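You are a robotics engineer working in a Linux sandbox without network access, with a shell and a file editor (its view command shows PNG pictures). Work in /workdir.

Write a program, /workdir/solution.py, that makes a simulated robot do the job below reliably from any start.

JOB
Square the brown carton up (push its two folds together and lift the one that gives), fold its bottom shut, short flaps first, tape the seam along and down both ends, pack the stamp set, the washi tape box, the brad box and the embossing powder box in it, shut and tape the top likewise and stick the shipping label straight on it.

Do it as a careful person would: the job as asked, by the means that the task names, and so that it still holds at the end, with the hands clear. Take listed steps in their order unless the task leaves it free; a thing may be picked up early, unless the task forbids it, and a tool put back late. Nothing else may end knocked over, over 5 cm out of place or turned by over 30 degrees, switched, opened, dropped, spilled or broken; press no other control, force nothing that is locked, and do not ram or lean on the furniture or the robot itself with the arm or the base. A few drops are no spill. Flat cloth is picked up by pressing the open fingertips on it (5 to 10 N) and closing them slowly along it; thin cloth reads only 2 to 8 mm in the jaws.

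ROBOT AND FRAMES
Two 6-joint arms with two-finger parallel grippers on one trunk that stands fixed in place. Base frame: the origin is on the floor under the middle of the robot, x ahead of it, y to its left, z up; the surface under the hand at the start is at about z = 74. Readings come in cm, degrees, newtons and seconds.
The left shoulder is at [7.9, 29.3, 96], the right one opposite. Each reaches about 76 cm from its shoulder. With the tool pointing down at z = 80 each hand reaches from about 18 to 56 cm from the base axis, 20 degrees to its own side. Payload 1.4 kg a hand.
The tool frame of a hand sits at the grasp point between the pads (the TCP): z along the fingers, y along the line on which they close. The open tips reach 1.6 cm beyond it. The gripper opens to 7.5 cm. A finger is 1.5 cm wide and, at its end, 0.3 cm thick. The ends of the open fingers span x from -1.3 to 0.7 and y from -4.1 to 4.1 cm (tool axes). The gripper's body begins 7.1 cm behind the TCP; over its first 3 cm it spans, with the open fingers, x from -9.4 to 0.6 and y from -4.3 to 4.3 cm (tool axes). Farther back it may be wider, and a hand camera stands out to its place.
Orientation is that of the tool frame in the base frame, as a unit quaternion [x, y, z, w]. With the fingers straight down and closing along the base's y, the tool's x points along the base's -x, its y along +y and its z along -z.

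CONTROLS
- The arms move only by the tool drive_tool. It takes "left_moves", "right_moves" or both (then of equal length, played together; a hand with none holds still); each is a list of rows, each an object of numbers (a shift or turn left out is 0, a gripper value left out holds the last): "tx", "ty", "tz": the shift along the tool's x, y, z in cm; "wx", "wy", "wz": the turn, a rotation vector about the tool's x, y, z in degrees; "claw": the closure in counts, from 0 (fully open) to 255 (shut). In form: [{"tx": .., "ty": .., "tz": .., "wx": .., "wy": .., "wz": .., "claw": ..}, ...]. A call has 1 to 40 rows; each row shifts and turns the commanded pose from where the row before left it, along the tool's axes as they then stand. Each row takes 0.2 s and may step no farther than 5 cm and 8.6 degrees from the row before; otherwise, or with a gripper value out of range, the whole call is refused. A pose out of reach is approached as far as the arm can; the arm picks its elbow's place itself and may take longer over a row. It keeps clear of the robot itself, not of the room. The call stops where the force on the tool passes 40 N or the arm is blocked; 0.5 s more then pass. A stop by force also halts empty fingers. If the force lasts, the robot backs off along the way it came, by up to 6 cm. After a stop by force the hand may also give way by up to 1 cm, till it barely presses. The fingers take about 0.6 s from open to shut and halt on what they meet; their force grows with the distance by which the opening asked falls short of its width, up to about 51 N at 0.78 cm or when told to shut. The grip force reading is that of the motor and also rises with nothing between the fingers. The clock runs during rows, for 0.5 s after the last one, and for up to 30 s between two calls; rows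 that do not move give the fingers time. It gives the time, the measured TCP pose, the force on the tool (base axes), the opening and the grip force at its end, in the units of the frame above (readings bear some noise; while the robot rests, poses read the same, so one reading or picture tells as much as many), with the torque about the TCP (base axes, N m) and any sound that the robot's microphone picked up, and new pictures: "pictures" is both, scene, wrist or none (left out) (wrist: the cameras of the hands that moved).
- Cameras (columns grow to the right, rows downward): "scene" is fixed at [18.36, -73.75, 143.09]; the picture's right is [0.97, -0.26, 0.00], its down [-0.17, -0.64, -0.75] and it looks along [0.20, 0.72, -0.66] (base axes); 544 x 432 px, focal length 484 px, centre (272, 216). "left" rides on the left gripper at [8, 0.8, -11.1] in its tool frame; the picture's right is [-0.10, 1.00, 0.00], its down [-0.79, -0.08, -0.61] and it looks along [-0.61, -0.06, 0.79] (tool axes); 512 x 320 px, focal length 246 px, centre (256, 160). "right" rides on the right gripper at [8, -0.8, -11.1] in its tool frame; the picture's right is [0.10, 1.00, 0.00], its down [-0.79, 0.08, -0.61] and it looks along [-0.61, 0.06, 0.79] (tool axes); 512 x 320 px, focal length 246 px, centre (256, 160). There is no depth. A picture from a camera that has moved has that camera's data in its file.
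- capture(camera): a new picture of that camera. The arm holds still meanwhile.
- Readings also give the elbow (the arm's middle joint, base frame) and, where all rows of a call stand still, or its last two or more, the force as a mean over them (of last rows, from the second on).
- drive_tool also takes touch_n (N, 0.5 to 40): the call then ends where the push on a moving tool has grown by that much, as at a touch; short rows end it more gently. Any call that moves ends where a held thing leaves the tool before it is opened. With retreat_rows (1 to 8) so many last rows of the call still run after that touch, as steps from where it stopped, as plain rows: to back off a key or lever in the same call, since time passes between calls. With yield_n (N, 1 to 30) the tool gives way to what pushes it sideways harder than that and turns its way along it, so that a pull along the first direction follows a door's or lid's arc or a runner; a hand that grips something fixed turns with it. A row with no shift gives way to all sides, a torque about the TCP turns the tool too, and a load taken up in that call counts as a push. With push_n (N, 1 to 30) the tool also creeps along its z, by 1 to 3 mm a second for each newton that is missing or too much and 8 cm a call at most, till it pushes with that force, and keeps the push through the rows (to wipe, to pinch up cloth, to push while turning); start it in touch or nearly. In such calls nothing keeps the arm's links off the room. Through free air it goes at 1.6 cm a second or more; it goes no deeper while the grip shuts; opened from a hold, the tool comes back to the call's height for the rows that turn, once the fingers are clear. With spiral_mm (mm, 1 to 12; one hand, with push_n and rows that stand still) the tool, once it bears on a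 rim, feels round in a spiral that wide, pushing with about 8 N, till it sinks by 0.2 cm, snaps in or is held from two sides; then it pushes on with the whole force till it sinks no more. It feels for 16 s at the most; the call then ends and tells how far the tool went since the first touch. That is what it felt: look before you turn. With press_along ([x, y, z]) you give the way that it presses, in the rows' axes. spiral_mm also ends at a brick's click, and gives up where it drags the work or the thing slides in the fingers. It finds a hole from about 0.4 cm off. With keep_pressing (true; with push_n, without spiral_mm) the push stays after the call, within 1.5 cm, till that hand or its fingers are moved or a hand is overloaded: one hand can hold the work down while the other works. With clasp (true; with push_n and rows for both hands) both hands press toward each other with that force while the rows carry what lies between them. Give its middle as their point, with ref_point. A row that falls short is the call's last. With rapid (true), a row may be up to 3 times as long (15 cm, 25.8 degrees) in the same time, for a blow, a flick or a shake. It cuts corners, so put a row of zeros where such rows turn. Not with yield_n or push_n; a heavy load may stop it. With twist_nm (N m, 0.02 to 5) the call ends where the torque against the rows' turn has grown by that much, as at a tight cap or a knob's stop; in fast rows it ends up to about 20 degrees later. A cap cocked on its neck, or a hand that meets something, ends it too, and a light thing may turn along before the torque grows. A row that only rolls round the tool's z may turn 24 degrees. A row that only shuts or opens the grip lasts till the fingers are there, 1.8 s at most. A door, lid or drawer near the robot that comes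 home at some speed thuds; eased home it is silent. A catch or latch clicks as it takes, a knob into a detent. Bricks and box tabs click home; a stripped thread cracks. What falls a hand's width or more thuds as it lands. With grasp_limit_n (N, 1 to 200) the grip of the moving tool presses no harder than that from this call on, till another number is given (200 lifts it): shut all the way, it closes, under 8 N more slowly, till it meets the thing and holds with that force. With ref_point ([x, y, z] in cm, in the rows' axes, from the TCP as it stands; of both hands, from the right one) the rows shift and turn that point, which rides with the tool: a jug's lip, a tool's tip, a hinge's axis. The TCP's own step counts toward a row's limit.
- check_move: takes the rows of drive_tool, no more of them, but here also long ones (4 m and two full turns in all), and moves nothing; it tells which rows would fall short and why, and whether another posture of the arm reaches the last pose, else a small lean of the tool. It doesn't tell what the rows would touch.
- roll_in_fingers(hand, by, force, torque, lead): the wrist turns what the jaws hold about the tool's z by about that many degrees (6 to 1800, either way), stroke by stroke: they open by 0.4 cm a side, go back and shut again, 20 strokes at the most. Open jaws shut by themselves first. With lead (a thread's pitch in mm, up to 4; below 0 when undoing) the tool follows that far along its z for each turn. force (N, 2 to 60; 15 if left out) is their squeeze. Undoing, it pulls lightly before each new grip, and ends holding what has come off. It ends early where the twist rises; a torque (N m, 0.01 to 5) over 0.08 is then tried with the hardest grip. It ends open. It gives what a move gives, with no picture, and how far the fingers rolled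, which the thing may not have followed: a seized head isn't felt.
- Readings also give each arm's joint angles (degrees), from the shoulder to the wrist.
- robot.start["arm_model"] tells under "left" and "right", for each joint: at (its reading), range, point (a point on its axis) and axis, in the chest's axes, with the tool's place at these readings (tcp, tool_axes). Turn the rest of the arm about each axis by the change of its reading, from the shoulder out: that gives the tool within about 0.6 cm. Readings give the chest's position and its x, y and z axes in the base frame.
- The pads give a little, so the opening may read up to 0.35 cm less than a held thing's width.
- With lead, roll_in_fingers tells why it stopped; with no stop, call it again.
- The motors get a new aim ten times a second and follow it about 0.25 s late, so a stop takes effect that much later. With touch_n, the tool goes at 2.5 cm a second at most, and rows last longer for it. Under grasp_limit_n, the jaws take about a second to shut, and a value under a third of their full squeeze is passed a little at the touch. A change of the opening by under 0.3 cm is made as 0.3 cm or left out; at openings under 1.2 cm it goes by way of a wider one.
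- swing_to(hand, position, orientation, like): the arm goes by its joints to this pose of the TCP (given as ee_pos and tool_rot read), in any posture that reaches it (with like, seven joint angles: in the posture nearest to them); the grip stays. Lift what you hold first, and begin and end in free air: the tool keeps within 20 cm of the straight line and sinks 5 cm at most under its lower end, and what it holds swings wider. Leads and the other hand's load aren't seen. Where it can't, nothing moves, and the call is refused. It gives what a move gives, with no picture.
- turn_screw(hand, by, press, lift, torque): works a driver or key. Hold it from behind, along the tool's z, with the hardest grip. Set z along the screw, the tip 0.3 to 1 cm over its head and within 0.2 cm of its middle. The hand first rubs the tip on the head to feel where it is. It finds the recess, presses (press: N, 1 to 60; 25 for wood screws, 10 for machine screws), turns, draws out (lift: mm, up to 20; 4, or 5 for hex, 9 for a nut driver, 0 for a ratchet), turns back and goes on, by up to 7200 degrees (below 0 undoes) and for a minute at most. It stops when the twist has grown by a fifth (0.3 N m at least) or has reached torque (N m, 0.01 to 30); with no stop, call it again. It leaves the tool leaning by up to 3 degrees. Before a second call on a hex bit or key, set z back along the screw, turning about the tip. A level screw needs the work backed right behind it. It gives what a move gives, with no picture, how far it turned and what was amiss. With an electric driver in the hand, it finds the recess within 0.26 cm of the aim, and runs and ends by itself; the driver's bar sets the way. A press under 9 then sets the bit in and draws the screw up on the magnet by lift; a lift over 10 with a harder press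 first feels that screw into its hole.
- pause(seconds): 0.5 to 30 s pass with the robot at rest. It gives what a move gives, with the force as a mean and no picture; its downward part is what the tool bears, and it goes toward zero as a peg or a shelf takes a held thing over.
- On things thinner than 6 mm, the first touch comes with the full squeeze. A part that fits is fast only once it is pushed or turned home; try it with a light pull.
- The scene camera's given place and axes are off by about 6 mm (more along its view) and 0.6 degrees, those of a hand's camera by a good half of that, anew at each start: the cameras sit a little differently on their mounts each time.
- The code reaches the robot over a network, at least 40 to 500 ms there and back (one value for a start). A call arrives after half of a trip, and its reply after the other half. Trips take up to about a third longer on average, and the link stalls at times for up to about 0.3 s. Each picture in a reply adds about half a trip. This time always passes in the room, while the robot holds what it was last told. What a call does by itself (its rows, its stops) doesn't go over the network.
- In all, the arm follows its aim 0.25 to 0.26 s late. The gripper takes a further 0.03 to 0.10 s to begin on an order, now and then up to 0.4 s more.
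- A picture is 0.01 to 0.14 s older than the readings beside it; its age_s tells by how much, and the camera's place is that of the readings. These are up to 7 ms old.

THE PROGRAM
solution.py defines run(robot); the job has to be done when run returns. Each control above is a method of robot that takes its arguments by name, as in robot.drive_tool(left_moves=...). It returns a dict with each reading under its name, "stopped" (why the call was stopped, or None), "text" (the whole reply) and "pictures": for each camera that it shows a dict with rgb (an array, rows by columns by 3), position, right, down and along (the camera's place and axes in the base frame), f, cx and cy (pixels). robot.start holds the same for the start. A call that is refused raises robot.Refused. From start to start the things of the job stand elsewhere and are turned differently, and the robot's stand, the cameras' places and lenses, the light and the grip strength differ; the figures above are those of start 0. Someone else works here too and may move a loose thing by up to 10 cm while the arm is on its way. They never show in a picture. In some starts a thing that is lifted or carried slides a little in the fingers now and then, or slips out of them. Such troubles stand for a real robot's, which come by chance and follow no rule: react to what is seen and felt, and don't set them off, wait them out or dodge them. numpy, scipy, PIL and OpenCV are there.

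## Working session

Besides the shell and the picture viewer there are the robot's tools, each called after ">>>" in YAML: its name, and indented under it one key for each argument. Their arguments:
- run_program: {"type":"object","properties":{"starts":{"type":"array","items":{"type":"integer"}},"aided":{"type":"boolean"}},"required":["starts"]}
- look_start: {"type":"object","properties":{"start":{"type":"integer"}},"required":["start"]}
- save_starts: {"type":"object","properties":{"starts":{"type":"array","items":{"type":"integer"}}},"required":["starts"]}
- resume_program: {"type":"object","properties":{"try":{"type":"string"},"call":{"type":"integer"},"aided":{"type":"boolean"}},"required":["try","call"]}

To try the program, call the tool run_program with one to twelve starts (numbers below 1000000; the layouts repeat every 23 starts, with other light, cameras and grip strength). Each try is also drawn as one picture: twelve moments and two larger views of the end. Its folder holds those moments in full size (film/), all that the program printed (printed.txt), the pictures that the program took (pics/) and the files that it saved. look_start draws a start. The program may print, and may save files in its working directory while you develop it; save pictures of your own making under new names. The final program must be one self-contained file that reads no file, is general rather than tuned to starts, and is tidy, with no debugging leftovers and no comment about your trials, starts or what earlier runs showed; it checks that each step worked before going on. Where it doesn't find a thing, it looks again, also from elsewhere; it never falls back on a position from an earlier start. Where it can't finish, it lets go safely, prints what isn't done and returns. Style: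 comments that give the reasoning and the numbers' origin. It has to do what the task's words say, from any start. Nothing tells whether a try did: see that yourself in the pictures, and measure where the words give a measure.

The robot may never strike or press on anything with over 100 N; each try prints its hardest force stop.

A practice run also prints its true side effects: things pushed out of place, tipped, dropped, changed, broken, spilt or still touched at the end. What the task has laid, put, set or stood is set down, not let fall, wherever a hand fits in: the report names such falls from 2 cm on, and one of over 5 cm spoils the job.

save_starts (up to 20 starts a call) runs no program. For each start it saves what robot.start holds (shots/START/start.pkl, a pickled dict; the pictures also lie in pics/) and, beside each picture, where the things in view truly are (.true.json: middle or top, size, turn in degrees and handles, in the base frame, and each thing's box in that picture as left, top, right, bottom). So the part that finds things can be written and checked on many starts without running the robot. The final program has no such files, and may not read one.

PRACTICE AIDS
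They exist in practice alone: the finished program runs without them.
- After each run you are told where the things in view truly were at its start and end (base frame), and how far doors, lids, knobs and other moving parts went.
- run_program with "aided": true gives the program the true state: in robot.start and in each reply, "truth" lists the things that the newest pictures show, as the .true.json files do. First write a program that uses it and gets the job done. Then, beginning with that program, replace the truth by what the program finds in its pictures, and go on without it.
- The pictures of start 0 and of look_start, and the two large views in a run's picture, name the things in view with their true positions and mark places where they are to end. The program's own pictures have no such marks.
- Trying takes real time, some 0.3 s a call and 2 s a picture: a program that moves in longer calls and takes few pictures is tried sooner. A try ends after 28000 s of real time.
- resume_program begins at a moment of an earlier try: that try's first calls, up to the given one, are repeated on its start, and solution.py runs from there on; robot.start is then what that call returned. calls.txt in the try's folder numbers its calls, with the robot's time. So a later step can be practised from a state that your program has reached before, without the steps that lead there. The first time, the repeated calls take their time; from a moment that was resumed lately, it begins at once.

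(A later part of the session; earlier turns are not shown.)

```bash
cd /workdir && cat src/g_tape.py
```

```text
# ---------------------------------------------------------------------- taping

# The gun's handle is taken with the camera over the roll: only so can the wrist turn it nose down.
GRIP, HOLD, HANDLE_WIDTH = V(-5.8, -1.7, -0.4), Ry(-20) @ np.diag([1.0, -1.0, -1.0]), 2.1
GUN_WEIGHT, GUN_MIDDLE = 4.5, V(2.5, 0, 0)
GUN_BALLS = np.array([(*p, 2.8) for p in ring(ROLL, 2.3)[::3]] + [(x, -1.8, 0, 1.7) for x in range(-14, -2, 3)]
                     + [(*p, z, 1.3) for p in (ROLLER[:2], (12.5, -2.8), (10.5, -3.5)) for z in (-1.6, 0, 1.6)])
NOSE_DOWN = frame(-X, -Z)  # the gun's axes in the carton's
# The roller's way: y, z over the rim, the gun's lean, and the push along y and downward. The roller's radius
# is 1.2. On the far wall the gun has to lean by over 50 degrees, or its blade meets the rim and cuts.
WALL, TOP, TAIL, NEAR_LEAN, FAR_LEAN = END + 1.2, CARD + 1.5, 5.6, 20, -55
OWN_TAIL = 3.2  # lower down the roller may be on the other strip's tail, and a snap there means no gap
FIRST_HALF = [(-7, 15), (-3.5, 5)]
SECOND_HALF = [(0, -5), (3, -15), (6, -33), (9.5, FAR_LEAN)]
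CUT = [(WALL + 1.5, -5.3, -45), (WALL + 4, -4, -33), (WALL + 3, 5, -22)]
STICK, PRESS = 6, 15  # N: tape takes from about 4 on; the left hand keeps the carton from sliding away under that
BAND = np.linspace(V(10.3, -2, 0.1), V(13.1, -5.9, 0.1), 8)  # the middle of the tape between the roll and the roller
TAPE_WIDTH = 4.8


class TapeWork(CartonWork):
    def __init__(self, robot):
        super().__init__(robot)
        self.gun_home = self.gun_rest = None
        self.hold = HOLD  # the tool's axes in the gun's frame
        self.steer = 0.0  # how far beside the seam the roller is sent, so that it runs on it
        self.strips = 0

    def gun_point(self, point, p, G, push=O):
        """The aim that brings this point of the held gun to p, with the gun's axes G."""
        return Aim(p, G @ self.hold, (point - GRIP) @ self.hold, push)

    def held_gun(self):
        """Its load and its shape in the tool's axes."""
        return (GUN_WEIGHT, (GUN_MIDDLE - GRIP) @ self.hold), np.c_[(GUN_BALLS[:, :3] - GRIP) @ self.hold, GUN_BALLS[:, 3]]

    def bear_gun(self):
        self.right.load, self.right.cargo = self.held_gun()

    # ------------------------------------------------------- the gun on the table

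    def slide_aim(self, place, way):
        back, pitch = way
        p, G = self.gun.on_table(place)
        return Aim(p + G @ V(-back, *GRIP[1:]), G @ Ry(-pitch) @ DOWN, O)

    def plan_slide(self, start, goal):
        def rate(way):
            aims = [self.slide_aim(place, way) for place in (start, goal)]
            return self.rate(self.right, aims + [backed(aim, 10) for aim in aims], self.obstacles(self.gun)[1:], (), 5)

        return best(itertools.product((7.5, 10, 12.5), (0, 15, -10, 30)), rate, 3)

    def slide_gun(self, goal):
        arm, start = self.right, self.gun.place()
        way, rating = self.plan_slide(start, goal)
        if rating < -0.5:
            raise Trouble("the tape gun is out of reach")
        self.seize(arm, self.gun, lambda place: self.slide_aim(place, way), 5.5, HANDLE_WIDTH)
        self.move({arm: [self.slide_aim(start + share * (goal - start), way) for share in (0.33, 0.67, 1)]}, 1, 3)
        self.settle(arm, within=0.6)
        self.gun.p, self.gun.R = self.gun.on_table(goal)
        self.let_go(arm, 5)
        self.watch(self.gun, arm)

    def lift_aims(self, place, tip):
        """The gun would sag in the jaws if lifted flat, so it is first tipped up on the rim of its roll."""
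        p, G = self.gun.on_table(place)
        rim = ROLL + V(0, 4.9, -2.8)
        aims = [self.gun_point(rim, p + G @ rim, G @ Rx(-angle)) for angle in (0, tip)]
        return aims + [aims[1].moved(9 * Z)]

    def plan_lift(self, place):
        def rate(tip):
            aims = self.lift_aims(place, tip)
            boxes = self.obstacles(self.gun)[1:]
            with as_if_holding(self.right, self.held_gun()[0], NOTHING):
                rating = self.rate(self.right, aims[1:], boxes, (), 5)
            return min(rating, self.rate(self.right, [aims[0], backed(aims[0], 10)], boxes, (), 5)) * min(1, tip / 60)**2

        return best((70, 60, 45), rate, 2.6)

    def stage_gun(self):
        """Slide it aside, out of the carton's way, and turn it till the wrist can take it."""
        self.watch(self.gun, self.right)
        start = self.gun.place()
        if self.gun_home is None:
            self.gun_home = start
        roll = self.gun.on_table(self.gun_home)[0] + Rz(self.gun_home[2]) @ ROLL
        boxes, trial = self.obstacles(self.gun)[1:] + STAND, make_things()["tape gun"]

        def rate(place):
            trial.p, trial.R = trial.on_table(place)
            balls = np.c_[trial.p + GUN_BALLS[:, :3] @ trial.R.T, GUN_BALLS[:, 3]]
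            rating = min(self.plan_lift(place)[1], 1 + clearance(balls, boxes))
            return min(rating, self.plan_slide(start, place)[1], self.plan_slide(self.gun_home, place)[1]) \
                if rating > 0 else rating

        # The table is only known to reach as far as the handle lay, 6 cm beyond the roll's middle.
        options = sorted(itertools.product(range(0, -17, -4), (-6, -3, 0, 3), range(10, 71, 5)),
                         key=lambda o: -o[0] / 2 + 2 * o[1] + o[2] / 5)
        places = [V(*(roll + V(dx, dy, 0) - Rz(self.gun_home[2] + a) @ ROLL)[:2], self.gun_home[2] + a)
                  for dx, dy, a in options if roll[0] + dx > self.near_edge + 3]
        goal, rating = best(places, rate, 2.6)
        self.note("stage", start, goal, rating)
        if rating < 0:
            raise Trouble("no place from which to take the tape gun")
        self.slide_gun(goal)

    def restore_gun(self):
        for _ in range(3):
            self.watch(self.gun, self.right)
            off = self.gun.place() - self.gun_home
            if norm(off[:2]) < 2 and abs(wrap(off[2])) < 10:
                return
            self.slide_gun(self.gun.place() - V(*off[:2], wrap(off[2])))
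        raise Trouble("the tape gun is not back in its place")

    def take_gun(self):
        arm = self.right
        self.watch(self.gun, arm)
        if self.plan_lift(self.gun.place())[1] < 0.5:
            self.stage_gun()
        tip = self.plan_lift(self.gun.place())[0]
        self.seize(arm, self.gun, lambda place: self.lift_aims(place, tip)[0], 5.5, HANDLE_WIDTH)
        _, tipped, up = self.lift_aims(self.gun.place(), tip)
        self.move({arm: tipped}, swing=4)
        self.bear_gun()
        self.gun_rest, self.gun.p, self.put_back = self.gun.place(), None, self.lay_gun_down
        self.move({arm: up}, step=0.9)

    def lay_gun_down(self):
        arm = self.right
        flat, tipped, up = self.lift_aims(self.gun_rest, self.plan_lift(self.gun_rest)[0])
        if arm.width > HANDLE_WIDTH / 2:
            self.go({arm: up}, pace=0.7)
            self.move({arm: tipped}, step=1)
            arm.load = None
            self.move({arm: flat}, swing=4)
        self.gun.p, self.gun.R = self.gun.on_table(self.gun_rest)
        self.hold = HOLD
        self.let_go(arm, 5.5)

    # -------------------------------------------------------- the gun in the hand

    def measure_gun(self, views):
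        """The gun turns in the jaws at times, and the roller has to keep within 1.4 cm of the seam.

        The band of tape is found in the same pictures as the carton, so the camera's own error cancels.
        """
        p, R = self.right.pose()
        across, angles = np.arange(-3.9, 4, 0.2), np.arange(-25, 25, 0.25)
        inside = np.abs(across) < TAPE_WIDTH / 2
        points = p + np.array([(BAND[:, None] + across[:, None] * Z - GRIP) @ (R @ HOLD.T @ Ry(a)).T for a in angles])
        scores = sum(view.shows("tape", points).mean(1) @ np.where(inside, 1, -1.5) for view in views) / inside.sum()
        if scores.max() < 0.4:
            raise Trouble("cannot see how the tape gun sits in the hand")
        angle = angles[scores > 0.85 * scores.max()].mean()
        self.hold = Ry(-angle) @ HOLD
        self.bear_gun()
        self.note("gun", angle, scores.max(), len(views))
        if abs(angle) > 12:
            raise Trouble("the tape gun has turned in the jaws")

    def gun_aim(self, carton, y, z, lean, along=0.0, down=0.0):
        G = carton.R
        return self.gun_point(ROLLER, carton.p + G @ V(0, y, HEIGHT / 2 + z), G @ Rx(lean) @ NOSE_DOWN, G @ V(0, along, -down))

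    @staticmethod
    def press_aim(carton, way, up=0.0, force=0.0):
        """The left fingertips on the top, at x and y, the hand swung, laid over and rolled so far."""
        x, y, swing, lean, roll = way
        return Aim(carton.p + carton.R @ V(x, y, HEIGHT / 2 + CARD + up),
                   carton.R @ Rz(-swing) @ Rx(-lean) @ Rz(-roll) @ DOWN,
                   V(0.6, 0, 1.6) if roll > 45 else V(-0.3, 0.3, 1.6), -force * Z)

    def plan_taping(self, carton):
        """The left hand first holds both flaps ahead of the gun, then the far one beside the gun's way."""
        shut = carton.folded(0, 90, 90)
        boxes, left, right = self.obstacles(self.carton, self.gun), self.left, self.right
        top = [(y, TOP, lean, 1, STICK) for y, lean in FIRST_HALF[-1:] + SECOND_HALF[1::2]]
        keys = [(-WALL - 2.5, -TAIL, NEAR_LEAN), (-WALL, -TAIL, NEAR_LEAN, STICK), *top, (WALL, -2, FAR_LEAN, -STICK),
                (WALL, -TAIL, FAR_LEAN, -STICK), *CUT[1:]]
        near, far = ([self.gun_aim(shut, *key) for key in part] for part in (keys[:3], keys[2:]))
        with as_if_holding(right, *self.held_gun()):
            ratings = [self.rate(right, near + far[1:], boxes, (), HANDLE_WIDTH)]
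            if ratings[0] < 0:
                return None, ratings[0]

            def rate(way, guns, width, force):
                aims = [self.press_aim(shut, way, *key) for key in ((0,), (0, force), (6.5 if width else 3,))]
                rating = self.rate(left, aims, boxes, shut.boxes(), width)
                widths = {left: width / 2, right: HANDLE_WIDTH}
                return min(rating, *(2 * self.apart({left: aims[1], right: gun}, widths) - 1 for gun in guns)) \
                    if rating > 0 else rating

            ahead = best([(0, 6, 0, lean, 90) for lean in (40, 48, 32, 56)], lambda way: rate(way, near, 7, PRESS), 2.5)
            beside = best([(5.6, y, swing, lean, roll) for y in (6, 8.5) for lean in (77, 68, 55) for roll in (90, 15)
                           for swing in (40, 50, 60, 30, 20)], lambda way: rate(way, far, 0, PRESS), 2)
        return (ahead[0], beside[0]), min(*ratings, ahead[1], beside[1])

    def roll(self, *keys, step=0.5):
        """Move the roller through these keys; gives the y and z that it has got to."""
        carton, aside = self.carton, (0, 0, 0.7, -0.7)[self.strips % 4]
        aims = [self.gun_aim(carton, *key) for key in keys]
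        self.move({self.right: [aim.moved((self.steer + aside) * carton.R[:, 0], aim.push) for aim in aims]}, step=step, swing=3)
        x, y, z = carton.R.T @ (self.right.point() - carton.p) - HEIGHT / 2 * Z
        self.steer = np.clip(self.steer - 0.6 * (x - aside), -1, 1)
        self.note("roll", keys[-1], V(x, y, z))
        return y, z

    def roll_along(self, keys, y, z):
        """Along the top, from the height that the roller has been found at, so that it presses as much as told."""
        for goal, lean in keys:
            if goal > y:
                y, z = self.roll((goal, min(z, TOP + 0.5), lean, 1, STICK))
                if y < goal - 2 or z < 0.3 and y < 8:
                    raise Trouble("the roller does not run along the top")
        return z

    def roll_up(self):
        """Up the near wall. The arm is soft, so the wall is felt for and the roller pressed down only past the rim."""
        wall = self.roll((-WALL, -TAIL, NEAR_LEAN), (-WALL, -TAIL, NEAR_LEAN, 4))[0]
        if abs(wall + WALL) > 2.5:
            raise Trouble("the roller missed the carton's end")
        for force in STICK + V(0, 2):
            self.roll((wall, -TAIL, NEAR_LEAN, force), (wall, -OWN_TAIL, NEAR_LEAN, force, -1))
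            if "rip" in self.heard:
                break
        else:
            raise Trouble("the tape does not take")
        self.heard = []
        self.roll((wall, -1, NEAR_LEAN, force, -1), (wall, -0.5, NEAR_LEAN, 4, -1))
        y = wall
        for height in np.arange(0.2, 4, 0.6):
            y, z = self.roll((max(wall, y - 1.2), height, NEAR_LEAN, 3, -0.5))
            if y > wall + 2.4 and z > 0.8:  # its axle is a whole radius past the rim
                return self.roll_along(FIRST_HALF, *self.roll((y, TOP, NEAR_LEAN, 0.5, STICK)))
        raise Trouble("the roller does not get over the rim")

    def roll_down(self, top):
        """Over the far rim till the roller drops, and only well below it hard against the wall, or it would jump back up."""
        top = self.roll_along(SECOND_HALF, -END, top)
        for ahead in np.arange(10, 15, 0.7):
            wall, z = self.roll((ahead, top, FAR_LEAN, 0.5, 3), step=0.3)
            if z < top - 0.9:
                break
        else:
            raise Trouble("the roller does not find the far rim")
        for down in np.arange(2.5, 7, 0.6):
            wall, z = self.roll((wall, top - down, FAR_LEAN, -1.5, 0.5), step=0.3)
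            if z < top - 2.6:
                break
        else:
            raise Trouble("the roller does not get down the far end")
        before = len(self.heard)
        self.roll((wall, z, FAR_LEAN, -STICK, 1), (wall, -OWN_TAIL, FAR_LEAN, -STICK, 1), step=0.3)
        whole = "snap" not in self.heard and "rip" in self.heard[before:] and self.heard.count("rip") >= 8
        self.note("heard", self.heard)
        self.roll((wall, -TAIL, FAR_LEAN, -STICK, 1), step=0.3)
        return whole

    def lay_strip(self):
        """Up the near end, along the seam, down the far end. Tape rips as it comes off the roll, and snaps at a gap."""
        left, right = self.arms
        waiting = [self.gun_aim(self.carton, -WALL - gap, z, NEAR_LEAN) for z in (1, -2, -5) for gap in (6, 4.5)]
        self.go({right: best(waiting, lambda aim: self.rate(right, [aim], self.obstacles(), (), HANDLE_WIDTH), 2.5)[0]}, pace=0.7)
        points = np.vstack([self.carton.corners()[::3], np.tile(right.point(), (12, 1))])
        views = sum((self.peer(left, points, 30, 46, unit(self.carton.R @ V(0, -slant, -1)), 0.2) for slant in (0.2, 0.7)), [])
        self.measure_gun(self.watch_carton(left, views=views))
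        carton = self.carton
        ways, rating = self.plan_taping(carton)
        if rating < -0.5:
            raise Trouble("no room for the tape gun")
        ahead, beside = ways

        def press(way, *keys):
            self.move({left: [self.press_aim(carton, way, *key) for key in keys]}, step=0.8)
            self.note("press", carton.R.T @ (left.point() - left.aim.p))

        self.go({left: self.press_aim(carton, ahead, 8)}, {left: 7})
        self.check_carton()
        self.watched, self.doubts = [], [carton.folded(0, 54, 54), carton.folded(0, 90, 90)]
        press(ahead, (6.5,), (3, 3), (0, 9), (0, PRESS))
        if left.point()[2] > left.aim.p[2] + 1.8:
            raise Trouble("the long flaps do not lie down")
        self.grip({left: 3.5})
        carton.flaps[0, ::2], self.heard, self.steer = 90, [], 0
        self.move({right: [self.gun_aim(carton, -WALL - gap, -TAIL, NEAR_LEAN) for gap in (4, 2.5)]})
        self.settle(right)
        top = self.roll_up()
        press(ahead, (0,), (4,))
        self.go({left: self.press_aim(carton, beside, 3)}, {left: 0})
        press(beside, (0,), (0, PRESS))
        whole = self.roll_down(top)
        self.roll(*CUT)
        press(beside, (0,), (3,))
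        self.park(left)
        if not whole:
            raise Trouble("the tape did not stick all the way")

    def bare_spots(self, views, path, normal):
        """How many points of a line on the carton are no redder than the card beside it in any picture that has them.

        Seen at a slant, the tape still raises red against green by 7 %; bare card differs by 2 %.
        """
        carton, most = self.carton, np.full(len(path), np.nan)
        for view in views:
            points = carton.p + (path[:, None] + np.outer((-4.2, -3.6, -1.2, -0.6, 0.6, 1.2, 3.6, 4.2), X)) @ carton.R.T
            pixels = view.project(points)
            if unit(view.eye[0] - points.mean((0, 1))) @ carton.R @ normal > 0.2:
                red = np.log(cv2.GaussianBlur(view.rgb, (0, 0), 0.8)[view.index(pixels)] + 4.0) @ V(1, -1, 0)
                redder = red[:, 2:6].mean(1) - np.maximum(red[:, :2].mean(1), red[:, 6:].mean(1))
                most = np.fmax(most, np.where(view.sees(pixels).all(1), redder, np.nan))
        self.note("bare", normal, 100 * most)
        return (most < 0.04).sum()

    def check_tape(self):
        """Look at the seam and at both ends."""
        carton = self.carton
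        ends = {arm: V(0, arm.sign * END, HEIGHT / 2) - np.outer((1, 2, 3, 4), Z) for arm in self.arms}
        views = sum((self.peer(arm, carton.p + ends[arm] @ carton.R.T, 22, 44, unit(carton.R @ V(0, -arm.sign, -1)), 0.3)
                     for arm in self.arms), [])
        views += self.watch_carton(*self.arms)
        bare = self.bare_spots(views, V(0, 0, HEIGHT / 2 + CARD) + np.outer(np.arange(-9, 10), Y), Z)
        if bare + sum(self.bare_spots(views, ends[arm], arm.sign * Y) for arm in self.arms) > 1:
            raise Trouble("there is a gap in the tape")

    def tape(self):
        self.bring(lambda carton: self.plan_taping(carton)[1], (35, 28, 42, 20), V(43, -18))
        self.take_gun()
        try:
            self.lay_strip()
            self.lay_gun_down()
            self.check_tape()
        except Trouble:
            self.strips += 1
            raise
        self.strips = 0
```

```bash
cd /workdir && cat src/e_bench.py; cat exp/common.py; cat src/dev.py
```

```text
# --------------------------------------------------------------- the workplace

CAMERA, CAMERA_RAY = V(8, 0, -11.1), unit(V(-0.37, 0, 0.976))  # the ray passes clear of the shut fingers
SPOTS = np.array([(x, y, TABLE + 2) for x in range(22, 72, 4) for y in range(-58, 30, 4)], float)  # the hands' reach
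# How far each part of the calibration may be off, from the robot's description.
ARM_SPREAD = V(1, 1.5, 1.5, 4, 2, 2, 1, 1.5, 0.5, 2, 0.5, 0.7, 0.2, 0.2, 0.2, 0.2, 0.2, 0.1)
SCENE_SPREAD = V(0.5, 0.5, 0.5, 0.8, 0.8, 0.8)


def in_view(aim, points):
    """Which points a hand's camera would show, well inside the picture and beside the shut fingers."""
    p, R = aim.pose()
    d = ((points - p) @ R - CAMERA) @ frame(V(-0.61, 0, 0.79), Y)
    u, v = 246 * d[:, :2].T / np.maximum(d[:, 2], 1)
    return (np.abs(u) < 230) & (-140 < v) & (v < 90) & (np.abs(u) > 48 + 0.8 * v) & (d[:, 2] < 62)


def showing(views, points, count):
    """So many of the views, those that have the most of the points in them."""
    return sorted(views, key=lambda view: -view.sees(view.project(points)).sum())[:count]


class SceneCamera:
    side = "scene"

    def __init__(self):
        self.error = np.zeros(6)


class Bench(Body):
    """The robot together with what it knows of the table and the things on it."""

    def __init__(self, robot):
        super().__init__(robot)
        self.scene, self.things, self.carton = SceneCamera(), make_things(), None
        self.gun, self.label = self.things["tape gun"], self.things["label"]
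        self.table = Box((75, 0, TABLE - 5), np.eye(3), (120, 200, 10))
        self.near_edge, self.fixtures = None, []
        self.watched = []  # pictures of the carton taken since it was last touched
        self.doubts = []  # the other shapes in which a step that went wrong may have left it
        self.put_back = None  # how to get rid of what a hand holds
        self.rng = np.random.default_rng(1)
        self.parking = {arm: self.parking_place(arm, robot.start["pictures"]["scene"]["position"]) for arm in self.arms}

    def obstacles(self, *but):
        solids = [thing for thing in (*self.things.values(), self.carton) if thing and thing.p is not None]
        return [self.table] + self.fixtures + [box for thing in solids if thing not in but for box in thing.boxes()]

    def go(self, aims, claws=None, but=(), pace=1.0):
        """Through free air; an idle other arm that is in the way is parked."""
        try:
            self.travel(aims, self.obstacles(*but), claws, pace)
        except NoWay:
            idle = [arm for arm in self.arms if arm not in aims and not arm.aim.push.any() and not len(arm.cargo)]
            for arm in idle or aims:
                self.travel({arm: self.parking[arm]}, self.obstacles(*but), pace=pace)
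            self.travel(aims, self.obstacles(*but), claws, pace)

    def park(self, *arms, claws=None):
        self.go({arm: self.parking[arm] for arm in arms}, claws)

    def parking_place(self, arm, eye):
        """A place beside the table's middle where the arm hides little from the scene camera."""
        rays = np.linspace(eye, SPOTS[SPOTS[:, 1] > -45], 40)

        def hides(aim):
            balls = arm.balls(arm.joints(aim)[0])[-34:]
            return (cdist(rays.reshape(-1, 3), balls[:, :3]) < balls[:, 3] + 1.5).reshape(40, -1).any(0).sum()

        turns = [Rz(arm.sign * angle) for angle in range(15, 130, 15)]
        return min((Aim(shoulder(arm.sign) + R @ V(23, 0, -2), R @ DOWN) for R in turns), key=hides)

    def look(self, *cameras):
        return [View(self.robot.capture(camera=c.side)["pictures"][c.side], c, self.arms) for c in cameras]

    def viewpoints(self, arm, target, near, far, lean, count, toward=-Z):
        """Reachable free aims from which the hand's camera sees the target, with their joint angles."""
        boxes, found, carton = self.obstacles(), [], self.carton
        aimed_at = [carton] if carton and Box(carton.p, carton.R, (WIDTH, LENGTH, HEIGHT)).distance(target) < 2.5 else []
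        blinds = [box for box in self.obstacles(*aimed_at) if box.distance(target) > 2]
        to_ray, other = frame(CAMERA_RAY, X).T, self.other(arm).balls(cargo=NOTHING)
        for _ in range(60 * count):
            ray = unit(toward + lean * np.cross(toward, self.rng.normal(size=3)))
            eye = target - self.rng.uniform(near, far) * ray
            aim = Aim(eye, frame(ray, self.rng.normal(size=3)) @ to_ray, CAMERA)
            if arm.margin(aim) > 8:
                q, line = arm.joints(aim)[0], np.c_[np.linspace(target, eye, 30), np.zeros(30)]
                if self.room({arm: q}, boxes) > 4.5 and min(clearance(line, blinds) - 1, separation(line, other) - 3) > 0:
                    found.append((aim, q))
                    if len(found) == count:
                        break
        return found

    def peer(self, arm, points, near=30, far=48, toward=-Z, lean=0.4):
        """A picture of as many of the points as can be, from a viewpoint that is quick to reach."""
        choice = self.viewpoints(arm, points.mean(0), near, far, lean, 30, toward)
        if not choice:
            return []
        self.go({arm: max(choice, key=lambda c: 400 * in_view(c[0], points).mean() - norm(c[1] - arm.q))[0]})
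        return self.look(arm)

    def scan(self):
        """Pictures that go over the whole table, piece by piece."""
        left = SPOTS
        for _ in range(8):
            choice = [(in_view(aim, left), arm, aim) for spot in self.rng.choice(left, 6) for arm in self.arms
                      if arm.sign * spot[1] > -18 for aim, _ in self.viewpoints(arm, spot, 36, 56, 0.4, 4)]
            if not choice or len(left) < 8:
                return
            seen, arm, aim = max(choice, key=lambda c: c[0].sum())
            self.go({arm: aim})
            yield self.look(arm)
            self.park(arm)
            left = left[~seen]

    # ------------------------------------------------------------ calibration

    def adjust(self, views, within):
        """Fit both arms, the cameras and the things' places to all the pictures at once."""
        things = list(self.things.values())
        owners = [*self.arms, self.scene]
        sights = [(k, *sight) for k, thing in enumerate(things) for sight in sights_of(thing, views, within)]
        spread = np.r_[ARM_SPREAD, ARM_SPREAD, SCENE_SPREAD]

        def misfits(x):
            errors = dict(zip(owners, np.split(x[:42], [18, 36])))
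            eyes = {view: view.pose(errors[view.owner]) for view in views}
            poses = [thing.on_table(y) for thing, y in zip(things, x[42:].reshape(-1, 3))]
            off = [s.misfit(poses[k][0] + points @ poses[k][1].T, eyes[s.view]) for k, s, points in sights]
            return np.concatenate(off + [2 * x[:42] / spread])  # the spokes of a patch err together

        x = np.concatenate([owner.error for owner in owners] + [thing.place() for thing in things])
        x = least_squares(misfits, x, ftol=1e-4, max_nfev=25).x
        for owner, error in zip(owners, np.split(x[:42], [18, 36])):
            owner.error = error
        for thing, y in zip(things, x[42:].reshape(-1, 3)):
            thing.p, thing.R = thing.on_table(y)
        for view in views:
            view.update()
        for arm in self.arms:
            arm.aim = Aim(*arm.pose(), at=O)
        return {owner: sum(agreement([(s, points)], things[k].p, things[k].R) for k, s, points in sights
                           if s.view.owner is owner) for owner in owners}

    def discover(self, views):
        """A first place for each thing not yet found, from whichever single picture shows it best."""
        for thing in self.things.values():
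            if thing.p is None:
                tries = [locate(thing, [view], self.plausible(thing)) for view in views]
                share, x = max(tries, key=lambda t: t[0])
                if share > 0.6 * len(thing.parts):
                    thing.p, thing.R = thing.on_table(x)

    def plausible(self, thing):
        """The test of a spot: within the arms' reach, and not on the gun, whose tape is orange too."""
        def test(spot):
            gun = thing is not self.gun and self.gun.p is not None and self.gun.boxes()
            return 14 < spot[0] < 95 and abs(spot[1]) < 72 and not (gun and clearance(V(*spot, 0)[None], gun) < 2)
        return test

    def survey(self):
        """Find everything, and learn where the hands truly are: their readings are some cm off."""
        # Until the things are found, the table's far part and a layer on all of it count as taken.
        self.fixtures = [Box((80, 0, 85), np.eye(3), (40, 200, 36)), Box((75, 0, 79), np.eye(3), (120, 200, 6))]
        views = [View(self.robot.start["pictures"][c.side], c, self.arms) for c in (self.scene, *self.arms)]
        self.park(*self.arms, claws=dict.fromkeys(self.arms, 0))
        views += self.look(self.scene)
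        for more in itertools.chain([[]], self.scan()):
            views += more
            self.discover(views)
            if all(thing.p is not None for thing in self.things.values()):
                break
        self.park(*self.arms)
        missing = [thing.name for thing in self.things.values() if thing.p is None]
        if missing:
            raise Trouble("cannot see the " + " or the ".join(missing))
        self.adjust(views, 9)
        marks = np.array([thing.p for thing in self.things.values()])
        for arm in self.arms:
            points = [c for c in self.viewpoints(arm, marks[:4].mean(0), 28, 55, 0.55, 200) if in_view(c[0], marks).sum() > 2]
            if arm is self.right:
                points += self.viewpoints(arm, self.gun.p, 30, 45, 0.4, 6)
            chosen = [(None, arm.q)]
            while len(chosen) < 13:  # postures as unlike as can be, the wrist's roll counting less
                chosen.append(max(points, key=lambda a: min(norm((a[1] - q) * V(1, 1, 1, 1, 1.3, 0.5)) for _, q in chosen)))
            chosen.pop(0)
            while chosen:
                aim, _ = chosen.pop(int(np.argmin([norm(q - arm.q) for _, q in chosen])))
                self.go({arm: aim})
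                views += self.look(arm)
            self.park(arm)
        self.adjust(views, 8)
        if min(self.adjust(views, 2.5)[arm] for arm in self.arms) < 15:
            raise Trouble("the hand cameras do not agree on where the things are")
        self.find_near_edge(views)
        self.find_flat_carton(views)
        self.find_leaflet(views)

    def find_flat_carton(self, views):
        """It lies with its bottom flaps toward the robot, somewhere between the arms."""
        flat = Carton(O, Ry(-90), 2).placed((42, -18), 0)
        flat = match_carton(flat, showing(views, flat.balls()[:, :3], 5), 22, 45)[0]
        self.carton, _, share = match_carton(flat, showing(views, flat.balls()[:, :3], 5), 2, 6)
        if share < 0.25:
            self.carton = flat
            self.watch_carton(*self.arms)

    def find_near_edge(self, views):
        """The table's edge is the strongest line across, short of all that stands on it."""
        nearest = min(box.corners()[:, 0].min() for thing in self.things.values() for box in thing.boxes())
        xs = np.arange(nearest - 12, nearest, 0.2)
        lines = np.array([cut_up(V(x, -40, TABLE), 52 * Y) for x in xs])
        scores = sum(view.along(view.ridges(4), lines)[0].sum(1) for view in showing(views, lines[:, :, 0], 8))
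        self.near_edge = xs[np.argmax(scores)] if scores.max() > 30 else nearest - 1

    def find_leaflet(self, views):
        """An A3 sheet leans on a stand behind the carton; if it is not made out, the far part stays taken."""
        foot, across, up = V(62, -18, TABLE), 42 * Y, V(14.6, 0, 26.5)
        a = foot - across / 2
        pieces = np.array(cut_up(a, across) + cut_up(a + up, across) + cut_up(a, up) + cut_up(a + across, up))
        views = showing(views, pieces[:, 0], 6)
        shift, angle, score, count = match_edges(views, [pieces] * len(views), foot, 20, 6)
        self.note("leaflet", foot + shift, angle, score / max(count, 40))
        self.fixtures = self.fixtures[:1]
        if score > 0.25 * max(count, 40):
            self.fixtures = [Box(foot + shift + Rz(angle) @ (share * up + 10 * X), Rz(angle), (21, 43, 3.4))
                             for share in np.linspace(0.06, 0.95, 8)]

    # ------------------------------------------------------------- looking again

    def update(self, thing, views, radii=(4, 16, 200)):
        """Take the thing's place from the pictures, if they show it."""
        test = self.plausible(thing)
        for radius in radii:
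            share, x = locate(thing, views, lambda spot: test(spot) and norm((spot - thing.p)[:2]) < radius + 4)
            if share > 0.55 * len(thing.parts):
                thing.p, thing.R = thing.on_table(x)
                return True
        return False

    def follow_things(self, views):
        """Whatever is no longer where it was may have been moved by some cm."""
        for thing in self.things.values():
            if thing.p is not None and thing is not self.label and not sights_of(thing, views, 1.5):
                if self.update(thing, views, [12]):
                    self.note("followed", thing, thing.place())

    def watch(self, thing, arm):
        """Look at a thing from near by, from more sides if its faces are in shadow, and then all over the table."""
        views = []
        for more in itertools.chain((self.peer(arm, thing.p[None], 24, 38, lean=lean) for lean in (0.4, 0.15, 0.5)), self.scan()):
            views = views[-1:] + more
            if self.update(thing, views + self.look(self.scene)):
                return
        raise Trouble("cannot find the " + thing.name)

    def confirm(self, thing, arm):
        """A last look with the hand that is about to take it, which also cancels that hand's own error."""
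        sights = sights_of(thing, self.look(arm), 2)
        x = fit_pose(sights, thing.on_table, thing.place(), V(1, 1, 4))
        self.note("confirm", thing, x - thing.place(), agreement(sights, *thing.on_table(x)))
        if agreement(sights, *thing.on_table(x)) < 0.25:
            raise Trouble("the %s is not where it was" % thing.name)
        thing.p, thing.R = thing.on_table(x)

    def watch_carton(self, *arms, views=()):
        """Look at the carton with the scene camera and these hands, till its place and its flaps are sure."""
        for attempt in range(4):
            if attempt or not views:
                views = sum((self.peer(arm, self.carton.corners(), 30 + 4 * attempt, 48) for arm in arms), [])
            views = views + self.look(self.scene)
            near = match_carton(self.carton, views, 2, 8)
            wide = max((match_carton(shape, views, 13 + 3 * attempt, 40) for shape in (self.carton, *self.doubts)),
                       key=lambda fit: fit[1])
            carton, _, share = match_shear(wide if wide[1] > 1.15 * near[1] else near, views)
            self.note("watch", carton, share, carton.flaps[0])
            if share > 0.24 - 0.02 * attempt:
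                self.carton, self.doubts, self.watched = carton, [], views
                self.follow_things(views)
                return views
        raise Trouble("cannot make out the carton")

    def know_carton(self):
        """The pictures of the carton as it stands now."""
        return self.watched or self.watch_carton(*self.arms)

    def check_carton(self):
        """A last look from the hands' places before they touch it: someone may have moved it."""
        views = self.look(self.scene, *self.arms)
        near, wide = (match_carton(self.carton, views, *span) for span in ((0.9, 3), (11, 24)))
        self.note("check", near[0], near[2], wide[1] / near[1])
        if wide[2] > 0.2 and wide[1] > 1.35 * near[1]:
            raise Trouble("the carton is not where it was")

    def note(self, *a):
        pass

    # ------------------------------------------------------------------ planning

    def rate(self, arm, aims, boxes, touched=(), width=0):
        """Above 0 if the aims are in reach and clear of the boxes, up to 4 if amply so.

        Only the fingertips may come near the `touched` boxes.
        """
        margin, gap = min(arm.margin(aim) for aim in aims), 2.0
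        if margin < 2:
            return margin - 12
        for aim in aims:
            q = arm.joints(aim)[0]
            balls, guarded = arm.balls(q, width), arm.balls(arm.command(q, aim), width, False)
            gap = min(gap, clearance(balls, boxes) - 0.3, clearance(balls[TIP_BALLS:], touched) * 2,
                      clearance(np.vstack([balls, guarded]), STAND) - 0.6)
            if gap < -1:
                break
        return max(gap, -9) + np.clip(12 * gap, 0, min(margin - 2, 12)) / 6

    def apart(self, aims, widths=None):
        """The gap between the arms at these aims, and at the commands for them, which the robot's guard goes by."""
        places = {arm: arm.joints(aim)[0] for arm, aim in aims.items()}
        commands = {arm: arm.command(places[arm], aim) for arm, aim in aims.items()}
        widths = widths or dict.fromkeys(aims, 0)
        return min(self.room(places, [], widths),
                   separation(*(arm.balls(q, widths[arm], False, NOTHING) for arm, q in commands.items())))

    def seize(self, arm, thing, aim, opening, width):
        """Grip a thing that is so wide; aim(place) is where the hand goes for it."""
        self.go({arm: backed(aim(thing.place()), 10)}, {arm: opening})
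        self.confirm(thing, arm)
        self.move({arm: backed(aim(thing.place()), 3)})
        self.settle(arm)
        self.move({arm: aim(thing.place())}, step=1)
        self.settle(arm)
        self.grip({arm: 0})
        self.note("seize", thing, arm.width, arm.point() - arm.aim.p)
        if not width - 0.7 < arm.width < width + 0.5:
            self.let_go(arm, opening)
            raise Trouble("missed the " + thing.name)

    def let_go(self, arm, opening):
        arm.load, arm.cargo, self.put_back = None, NOTHING, None
        self.grip({arm: opening})
        self.move({arm: backed(arm.aim, 6)})

    def cramped(self, arm):
        return min(clearance(arm.balls(), self.obstacles()), self.room({arm: arm.q}, [])) < 2.5

    def back_off(self, arm):
        """Draw the hand out into free air, by the way that has the most room."""
        def rate(aim):
            rating = self.rate(arm, [aim], self.obstacles(), (), arm.width)
            return min(rating, self.room({arm: arm.joints(aim)[0]}, [])) if rating > -9 else rating

        for _ in range(3):
            if not self.cramped(arm):
                return
            p, R = arm.pose()
            ways = [back * R[:, 2] + up * Z for back, up in ((-5, 3), (-5, 0), (0, 5), (-2, 2), (-2, 0))]
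            ways += [up * Z + 4 * side for up in (2, 0) for side in (arm.sign * Y, X, -X)]
            with contextlib.suppress(Stopped):
                self.move({arm: max((Aim(p + way, R, O) for way in ways), key=rate)}, step=1.2)

    def recover(self):
        """After a step went wrong: hands clear and empty, and nothing about the carton taken for granted."""
        self.watched = []
        for arm in self.arms:
            with contextlib.suppress(Stopped):
                self.move({arm: Aim(*arm.pose(), O)})
        for arm in self.arms:
            self.back_off(arm)
            if arm.adrift:
                self.realign(arm)
        if self.put_back:
            self.put_back()
        self.park(*self.arms)


def backed(aim, by):
    """The aim drawn back along the fingers."""
    return aim.moved(-by * aim.R[:, 2])


@contextlib.contextmanager
def as_if_holding(arm, load, cargo):
    before, (arm.load, arm.cargo) = (arm.load, arm.cargo), (load, cargo)
    yield
    arm.load, arm.cargo = before


def best(options, rate, enough=3.6):
    """The first option that rates well enough, else the best one; with its rating."""
    found = (None, -math.inf)
    for option in options:
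        rating = rate(option)
        if rating > found[1]:
            found = (option, rating)
        if rating >= enough:
            break
    return found

def fmt(a):
    if isinstance(a,Carton): return 'C(%.1f,%.1f,%.1f s%.0f)'%(*a.p[:2],heading(a.R),a.shear)
    if isinstance(a,Thing): return a.name[:5]
    if isinstance(a,(float,np.floating)): return '%.2g'%a if abs(a)<1 else '%.1f'%a
    if isinstance(a,np.ndarray): return '['+' '.join('%.1f'%x for x in a.ravel())+']'
    if isinstance(a,(tuple,list)): return '('+' '.join(map(fmt,a))+')'
    return str(a)
def truth_line(b):
    T=b.robot.truth
    if 'brown carton left wall' not in T or 'brown carton right wall' not in T: return ''
    l,r=[V(*T['brown carton %s wall'%s]['centre']) for s in SIDES]; y=(l-r)*np.sign((l-r)[1]); m=(l+r)/2
    A=lambda n:'%.0f'%T['brown carton '+n]['now'] if 'brown carton '+n in T else '?'
    return 'true(%.1f,%.1f,%.1f,%.1f) s%s'%(*m,np.degrees(np.arctan2(-y[0],y[1])),A('right wall'))+''.join(' %s:'%e[0]+'/'.join(A('%s %s flap'%(w,e)) for w in ('left','right','front','back')) for e in ('bottom','top'))
class Dev(Job):
    def recover(s):
        s.fails=getattr(s,'fails',0)+1; builtins.print('recover in',s.steps()[s.done][0],'#',s.robot.n)
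        if s.fails>FAILS: raise RuntimeError('too many failures')
        Job.recover(s)
    def note(s,tag,*a):
        extra=''
        if tag in ('lift','up','over','carried','shorts','flat') and FILM: snap(s,'scene','left')
        if tag in QUIET: return
        if tag in ('roll','press') and ROLLS: snap(s,*ROLLS); extra=truth_line(s)
        if tag=='pair' and PAIR: snap(s,'scene'); extra=truth_line(s)
        if tag in ('watch','shear','lift','up','over','carried','shorts','flat'): extra=truth_line(s)
        if tag=='gun':
            t=s.robot.truth.get('red tape gun'); T=s.robot.truth
            if t and 'brown carton left wall' in T and 'brown carton right wall' in T:
                G=s.right.pose()[1]@s.hold.T; hx=unit(V(*t['centre'])-V(*t['handles'][0])); rl=V(*t['centre'])+G@ROLLER+14.15*(hx@G[:,2])*G[:,2]
                l,r=[V(*T['brown carton %s wall'%k]['centre']) for k in SIDES]; y=unit((l-r)*np.sign((l-r)[1])); c=s.carton
                extra='lateral error %.2f'%((rl-(l+r)/2)@np.cross(y,Z)-(s.right.point()-c.p)@c.R[:,0])
        if tag=='flaps': extra=truth_line(s)
        if tag in ('peeled','hanging','laid'): snap(s,'scene','left','right')
        print('#%d'%s.robot.n,tag,*map(fmt,a),extra)
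TIMES=4; FAILS=5; FILM=False; PAIR=False; ROLLS=(); QUIET=('pair',)
def begin(spy):
    b=Dev(spy); b.done=0; return b
def steps(b,last=None,first=None):
    if first: b.done=[n for n,_ in b.steps()].index(first)
    for name,step in b.steps()[b.done:]:
        t=time.time(); c=time.process_time(); b.retry(step,TIMES); b.done+=1; print('   real %.0f s cpu %.0f'%(time.time()-t,time.process_time()-c),end=' '); b.robot.mark(name,b)
        if name==last: break

# ------------------------------------------------------------------ dev only
import pickle, base64, zlib, traceback, time
np.set_printoptions(precision=2, suppress=True, linewidth=200)
RESUME = None
import builtins
LOG = open('log.txt', 'w', buffering=1)
def print(*a, **k): builtins.print(*a, file=LOG, **k)
CAL = None

def enc(o, memo):
    if isinstance(o, Spy): return ('__spy__',)
    if isinstance(o, functools.partial): return ('__partial__', enc(o.func, memo), enc(o.args, memo))
    if type(o).__name__ == 'method': return ('__method__', enc(o.__self__, memo), o.__name__)
    if isinstance(o, (list, tuple)) and not hasattr(o, '_fields'): return type(o)(enc(x, memo) for x in o)
    if isinstance(o, dict): return ('__dict__', [(enc(k, memo), enc(v, memo)) for k, v in o.items()])
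    if type(o).__name__ in globals() and globals()[type(o).__name__] is type(o) and hasattr(o, '__dict__'):
        if id(o) in memo: return ('__ref__', id(o))
        memo[id(o)] = 1
        return ('__obj__', id(o), type(o).__name__, enc({k: v for k, v in o.__dict__.items() if not k.startswith('_')}, memo))
    return o

def dec(o, memo, spy):
    if isinstance(o, tuple) and len(o) and isinstance(o[0], str):
        if o[0] == '__spy__': return spy
        if o[0] == '__partial__': return functools.partial(dec(o[1], memo, spy), *dec(o[2], memo, spy))
        if o[0] == '__method__': return getattr(dec(o[1], memo, spy), o[2])
        if o[0] == '__dict__': return {dec(k, memo, spy): dec(v, memo, spy) for k, v in o[1]}
        if o[0] == '__ref__': return memo[o[1]]
        if o[0] == '__obj__':
            memo[o[1]] = x = object.__new__(globals()[o[2]]); x.__dict__.update(dec(o[3], memo, spy)); return x
    if isinstance(o, (list, tuple)): return type(o)(dec(x, memo, spy) for x in o)
    if isinstance(o, dict): return {k: dec(v, memo, spy) for k, v in o.items()}
    return o

class Spy:
    def __init__(s, robot):
        s.r = robot; s.start = robot.start; s.Refused = robot.Refused; s.n = 0; s.truth = {}; s.marks = {}; s.log = []; s.last = {}
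        s.take(robot.start, 'start')
    def take(s, r, tag):
        if 'left_ee_pos' in r: s.last = {k: v for k, v in r.items() if k not in ('pictures', 'truth', 'text')}
        for t in r.get('truth') or []: s.truth[t['name']] = t
        if r.get('pictures'):
            pics = {k: dict(v, rgb=cv2.imencode('.png', v['rgb'])[1]) for k, v in r['pictures'].items()}
            s.log.append(dict(n=s.n, tag=tag, pictures=pics, truth=r.get('truth'), last=s.last))
        if r.get('stopped') or 'short' in r.get('text', '') or 'sound' in r.get('text', '') or 'heard' in r.get('text', ''):
            print('   >>#%d' % s.n, [l[:230] for l in r['text'].split('\n') if not l.startswith(('left_', 'right_', 'chest', 'time_s', 'right joints', 'left joints', 'pictures', 'stops so'))])
        return r
    def __getattr__(s, name):
        f = getattr(s.r, name)
        def call(**k):
            r = f(**k); s.n += 1
            return s.take(r, k.get('camera', name))
        return call
    def mark(s, name, state):
        s.marks[name] = zlib.compress(pickle.dumps(dict(n=s.n, truth=s.truth, last=s.last, state=enc(state, {}))))
        print('MARK', name, s.n, 't', s.last.get('time_s'))
    def resume(s):
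        d = pickle.loads(zlib.decompress(base64.b64decode(RESUME))); s.n, s.truth, s.last = d['n'], d['truth'], d['last']
        return dec(d['state'], {}, s)
    def save(s):
        pickle.dump(s.marks, open('marks.pkl', 'wb')); pickle.dump(s.log, open('log.pkl', 'wb'))

def tell(b, *arms, tag=''):
    for a in arms or b.arms:
        print('#%d' % b.robot.n, tag, a.side[0], 'aim', np.round(a.aim.p, 1), 'err', a.point() - a.aim.p, np.round(rotvec(a.pose()[1] @ a.aim.R.T), 1), 'push', np.round(a.push(), 1), 'w', a.width, 'q', np.round(a.q).astype(int))

def snap(b, *cams):
    for c in cams: b.robot.capture(camera=c)

def angles(b, *cams):
    snap(b, *cams); T = b.robot.truth
    print('#%d   ang' % b.robot.n, ' '.join(f"{''.join(w[0] for w in n.split()[2:])}={t['now']:.0f}" for n, t in sorted(T.items()) if 'now' in t and not n.endswith(('back wall', 'left wall'))), [v for k, v in T.get('brown carton', {}).items() if k in ('centre', 'yaw', 'tilt')])

def run(robot):
    spy = Spy(robot); b = None
    try:
        b = spy.resume() if RESUME else begin(spy)
        main(b)
    except Exception:
        print(traceback.format_exc()[-700:]); builtins.print('FAILED', b.done, traceback.format_exc()[-90:])
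        for c in ('scene', 'left', 'right'): robot.capture(camera=c)
    finally:
        pass
        spy.save()
```

```bash
cd /workdir && ls runs 2>/dev/null | tail -12; ls; cat tools/out.sh tools/brief.sh; tools/out.sh 107:4 200 | sed -n '/closed/,$p' | head -80
```

```text
102_start8
103_start8
104_start3
105_start3
106_start3
107_start1
107_start4
107_start6
107_start7
108_start1
109_start1
110_start1
bak
exp
old
pics
runs
shots
solution.py
src
start0
tools
v
#!/bin/bash
d=$(ls -d /workdir/runs/* | tail -1); [ -n "$1" ] && d=$(ls -d /workdir/runs/$(printf %03d $((10#${1%%:*})))_start$([[ $1 == *:* ]] && echo ${1##*:} || echo "*") | tail -1)
grep -v "^[ .]*$" $d/log.txt | cut -c1-${2:-190}
#!/bin/bash
# brief.sh run:start [from-mark]  -- the log without routine lines
/workdir/tools/out.sh $1 ${3:-200} | awk -v m="MARK $2" '$2==""||index($0,m){f=1} f' | grep -v "rip'\]$\|carried\|clamp\| seize \|^ *[~^]*$\|^  File\|^    \|^#[0-9]* \(pair\|roll\|press\|heard\|bare\|ways\|touch\|flat\|check\|lift\|up\|confirm\|drag\|shorts\) " | sed 's/   real [0-9]* s cpu [0-9]* //; s/ \[0.0 0.0 0.0 0.0\]//; s/(the readings are.*//; s/\.0\b//g'
   real 19 s cpu 5 MARK closed 746 t 1403.3
#751 watch C(42.8,-25.7,5.0 s90) 0.36 [0.0 -24.0 0.0 -27.0] true(43.5,-25.3,79.0,5.4) s88 b:90/90/90/90 t:-24/-23/-1/-1
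#751 flaps [-3.0 -24.0 0.0 -27.0] true(43.5,-25.3,79.0,5.4) s88 b:90/90/90/90 t:-24/-23/-1/-1
#751 bring -34.9 C(46.0,-14.0,15.0 s90) 2.7 
#756 check C(42.7,-25.9,4.8 s90) 0.42 1 
#761 clamp 20.7 ((38 15) (38 15)) [0.0 0.1 0.1] [-0.2 0.0 -0.2] 
#762 carried true(46.4,-13.6,79.3,14.2) s88 b:90/90/90/90 t:-18/-20/-1/-1
#763 carried true(46.5,-13.6,79.0,14.2) s88 b:90/90/90/90 t:-19/-20/-1/-1
#770 watch C(46.0,-14.1,13.9 s90) 0.3 [-3.0 -24.0 0.0 -27.0] true(46.5,-13.6,79.0,14.2) s88 b:90/90/90/90 t:-20/-20/-1/-1
#770 flaps [0.0 -21.0 0.0 -21.0] true(46.5,-13.6,79.0,14.2) s88 b:90/90/90/90 t:-20/-20/-1/-1
#770 ways ([-39.9 -9.6 -3.5] [29.9 -9.8 2.6]) -2.8 2.9 
#775 check C(45.9,-14.2,13.9 s90) 0.37 1.1 
#780 pair right -13.9 4.7 C(46.0,-14.1,13.9 s90) [-0.4 0.4 -0.3] 
#781 pair right -0.66 4.7 C(46.0,-14.1,13.9 s90) [-0.3 0.2 -0.5] 
#782 pair right 13.3 4.8 C(46.0,-14.1,13.9 s90) [-0.2 0.2 -0.4] 
#783 pair right 23.2 4.7 C(46.0,-14.2,13.9 s90) [-0.2 -0.2 -0.2] 
#784 pair right 31.8 4.7 C(46.0,-14.2,13.9 s90) [-0.3 -0.3 -0.1] 
#785 pair right 37.2 4.6 C(46.0,-14.1,13.9 s90) [-0.2 -0.5 0.1] 
#787 pair left -17.3 5.1 C(46.0,-14.1,13.9 s90) [0.2 -0.0 -0.0] 
#788 pair left -3.8 5.1 C(46.0,-14.0,13.9 s90) [-0.0 -0.1 -0.1] 
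#789 pair left 7.2 5.0 C(46.0,-14.0,13.9 s90) [-0.1 0.0 -0.2] 
#790 pair left 16.7 4.8 C(46.0,-14.0,13.9 s90) [-0.1 0.2 -0.2] 
#791 pair left 24.8 4.6 C(45.9,-14.0,13.9 s90) [-0.1 0.4 -0.3] 
#792 pair left 31.0 4.6 C(45.9,-14.0,13.9 s90) [-0.1 0.5 -0.1] 
#793 pair left 38.4 4.5 C(46.0,-14.0,13.9 s90) [-0.1 0.4 -0.1] 
#794 pair left 47.0 4.5 C(46.0,-14.0,13.9 s90) [-0.1 0.4 -0.1] 
#795 pair left 53.7 4.3 C(46.0,-14.1,13.9 s90) [-0.1 0.4 0.0] 
#797 pair right 36.4 4.7 C(46.0,-14.1,13.9 s90) [0.0 -0.5 -0.1] 
#798 pair right 43.4 4.8 C(46.0,-14.2,13.9 s90) [0.0 -0.4 0.2] 
#799 pair right 46.7 4.7 C(46.0,-14.2,13.9 s90) [0.0 -0.4 0.4] 
#800 pair right 55.1 4.8 C(46.0,-14.2,13.9 s90) [0.0 -0.1 0.2] 
#801 pair right 58.0 4.8 C(46.0,-14.2,13.9 s90) [-0.0 -0.3 0.6] 
#802 pair right 64.5 4.8 C(46.0,-14.2,13.9 s90) [-0.0 -0.0 0.4] 
#803 pair right 69.5 4.8 C(46.0,-14.2,13.9 s90) [-0.0 0.0 0.5] 
#805 pair left 54.5 4.6 C(46.0,-14.2,13.9 s90) [-0.1 0.5 -0.2] 
#806 pair left 61.9 4.7 C(46.0,-14.1,13.9 s90) [-0.1 0.2 0.2] 
#807 pair left 69.2 4.7 C(46.0,-14.1,13.9 s90) [-0.1 0.1 0.3] 
#811 flat true(46.3,-13.2,79.0,13.9) s88 b:90/90/90/90 t:96/90/-1/-1
#811 pair left 95.9 4.6 C(46.0,-14.1,13.9 s90) [-0.1 0.5 -0.6] 
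#811 pair right 91.2 5.1 C(46.0,-14.1,13.9 s90) [-0.2 0.0 -0.2] 
#811 pair left 95.9 4.6 C(46.0,-14.1,13.9 s90) [-0.1 0.5 -0.6] 
#811 pair right 91.2 5.1 C(46.0,-14.1,13.9 s90) [-0.2 0.0 -0.2] 
#818 watch C(45.8,-13.4,13.2 s90) 0.29 [0.0 54.0 0.0 54.0] true(46.3,-13.2,79.0,13.9) s88 b:90/90/90/90 t:52/48/-1/-1
#818 flaps [-3.0 54.0 0.0 48.0] true(46.3,-13.2,79.0,13.9) s88 b:90/90/90/90 t:52/48/-1/-1
#822 check C(45.8,-13.4,13.3 s90) 0.37 0.98 
#825 shorts [0.2 -0.6 0.6] [0.0 -0.2 0.2] true(46.3,-13.2,79.0,13.9) s88 b:90/90/90/90 t:132/134/-1/-1
#833 watch C(45.7,-13.8,14.0 s90) 0.37 [-3.0 88.0 0.0 88.0] true(46.3,-13.2,79.0,13.9) s88 b:90/90/90/90 t:80/84/-1/-1
#833 flaps [-3.0 87.0 0.0 87.0] true(46.3,-13.2,79.0,13.9) s88 b:90/90/90/90 t:80/84/-1/-1
#833 ways ([-62.0 0.0 0.0] [19.6 -41.8 80.4]) 0 3.2 
#838 check C(45.8,-13.8,13.3 s90) 0.5 1.0 
#843 pair right 4.6 6.1 C(45.7,-13.8,14.0 s90) [0.0 0.1 0.2] 
#844 pair right 12.8 6.0 C(45.7,-13.8,14.0 s90) [-0.4 0.1 0.2] 
#845 pair right 13.2 5.6 C(45.7,-13.8,14.0 s90) [-1.1 0.2 0.0] 
#846 pair right 15.5 5.5 C(45.7,-13.8,14.0 s90) [-1.0 0.1 -0.0] 
#847 pair right 18.4 5.5 C(45.6,-13.9,14.0 s90) [-1.0 0.2 0.0] 
#848 pair right 21.2 5.4 C(45.6,-13.9,14.0 s90) [-1.0 0.2 0.0] 
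#849 pair right 25.3 5.4 C(45.7,-13.9,14.0 s90) [-0.8 0.2 -0.0] 
#850 pair right 27.8 5.4 C(45.6,-13.9,14.0 s90) [-1.0 0.3 0.2] 
#851 pair right 29.5 5.4 C(45.6,-13.9,14.0 s90) [-1.0 0.3 0.2] 
#852 pair right 44.8 5.3 C(45.6,-13.9,14.0 s90) [0.0 0.1 -0.5] 
#854 pair left 2.8 5.0 C(45.6,-13.9,14.0 s90) [-0.2 -0.0 -0.9] 
#855 pair left 4.9 5.2 C(45.6,-13.9,14.0 s90) [1.0 -0.0 -0.6] 
#856 pair left 6.3 5.3 C(45.6,-13.9,14.0 s90) [1.1 -0.0 -0.5] 
#857 pair left 7.1 5.2 C(45.6,-13.9,14.0 s90) [1.2 0.0 -0.5] 
#858 pair left 8.5 5.2 C(45.5,-13.9,14.0 s90) [1.1 0.0 -0.5] 
#859 pair left 9.2 5.3 C(45.5,-13.9,14.0 s90) [1.2 -0.0 -0.4] 
#860 pair left 9.8 5.3 C(45.5,-13.9,14.0 s90) [1.2 0.0 -0.4] 
#861 pair left 10.7 5.3 C(45.5,-13.9,14.0 s90) [1.2 -0.0 -0.3] 
#862 pair left 10.5 5.3 C(45.5,-13.9,14.0 s90) [1.2 -0.0 -0.2] 
Trying again: the flaps jam
#873 watch C(46.1,-13.3,20.9 s90) 0.32 [15.0 87.0 15.0 87.0] true(46.9,-12.7,79.0,20.8) s88 b:90/90/90/90 t:80/85/1/20
#873 flaps [0.0 75.0 21.0 87.0] true(46.9,-12.7,79.0,20.8) s88 b:90/90/90/90 t:80/85/1/20
#873 bring -0.38 C(46.0,-10.0,5.0 s90) -0.24 
Trying again: no place for the carton where the hands have room
#881 watch C(46.1,-13.0,20.4 s90) 0.46 [0.0 75.0 21.0 87.0] true(46.9,-12.7,79.0,20.8) s88 b:90/90/90/90 t:80/85/1/20
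#881 flaps [0.0 75.0 21.0 84.0] true(46.9,-12.7,79.0,20.8) s88 b:90/90/90/90 t:80/85/1/20
#881 bring -0.38 C(46.0,-14.0,15.0 s90) -0.24 
Trying again: no place for the carton where the hands have room
#889 watch C(46.0,-13.1,20.8 s90) 0.42 [0.0 75.0 21.0 84.0] true(46.9,-12.7,79.0,20.8) s88 b:90/90/90/90 t:80/85/1/20
#889 flaps [0.0 78.0 21.0 84.0] true(46.9,-12.7,79.0,20.8) s88 b:90/90/90/90 t:80/85/1/20
```

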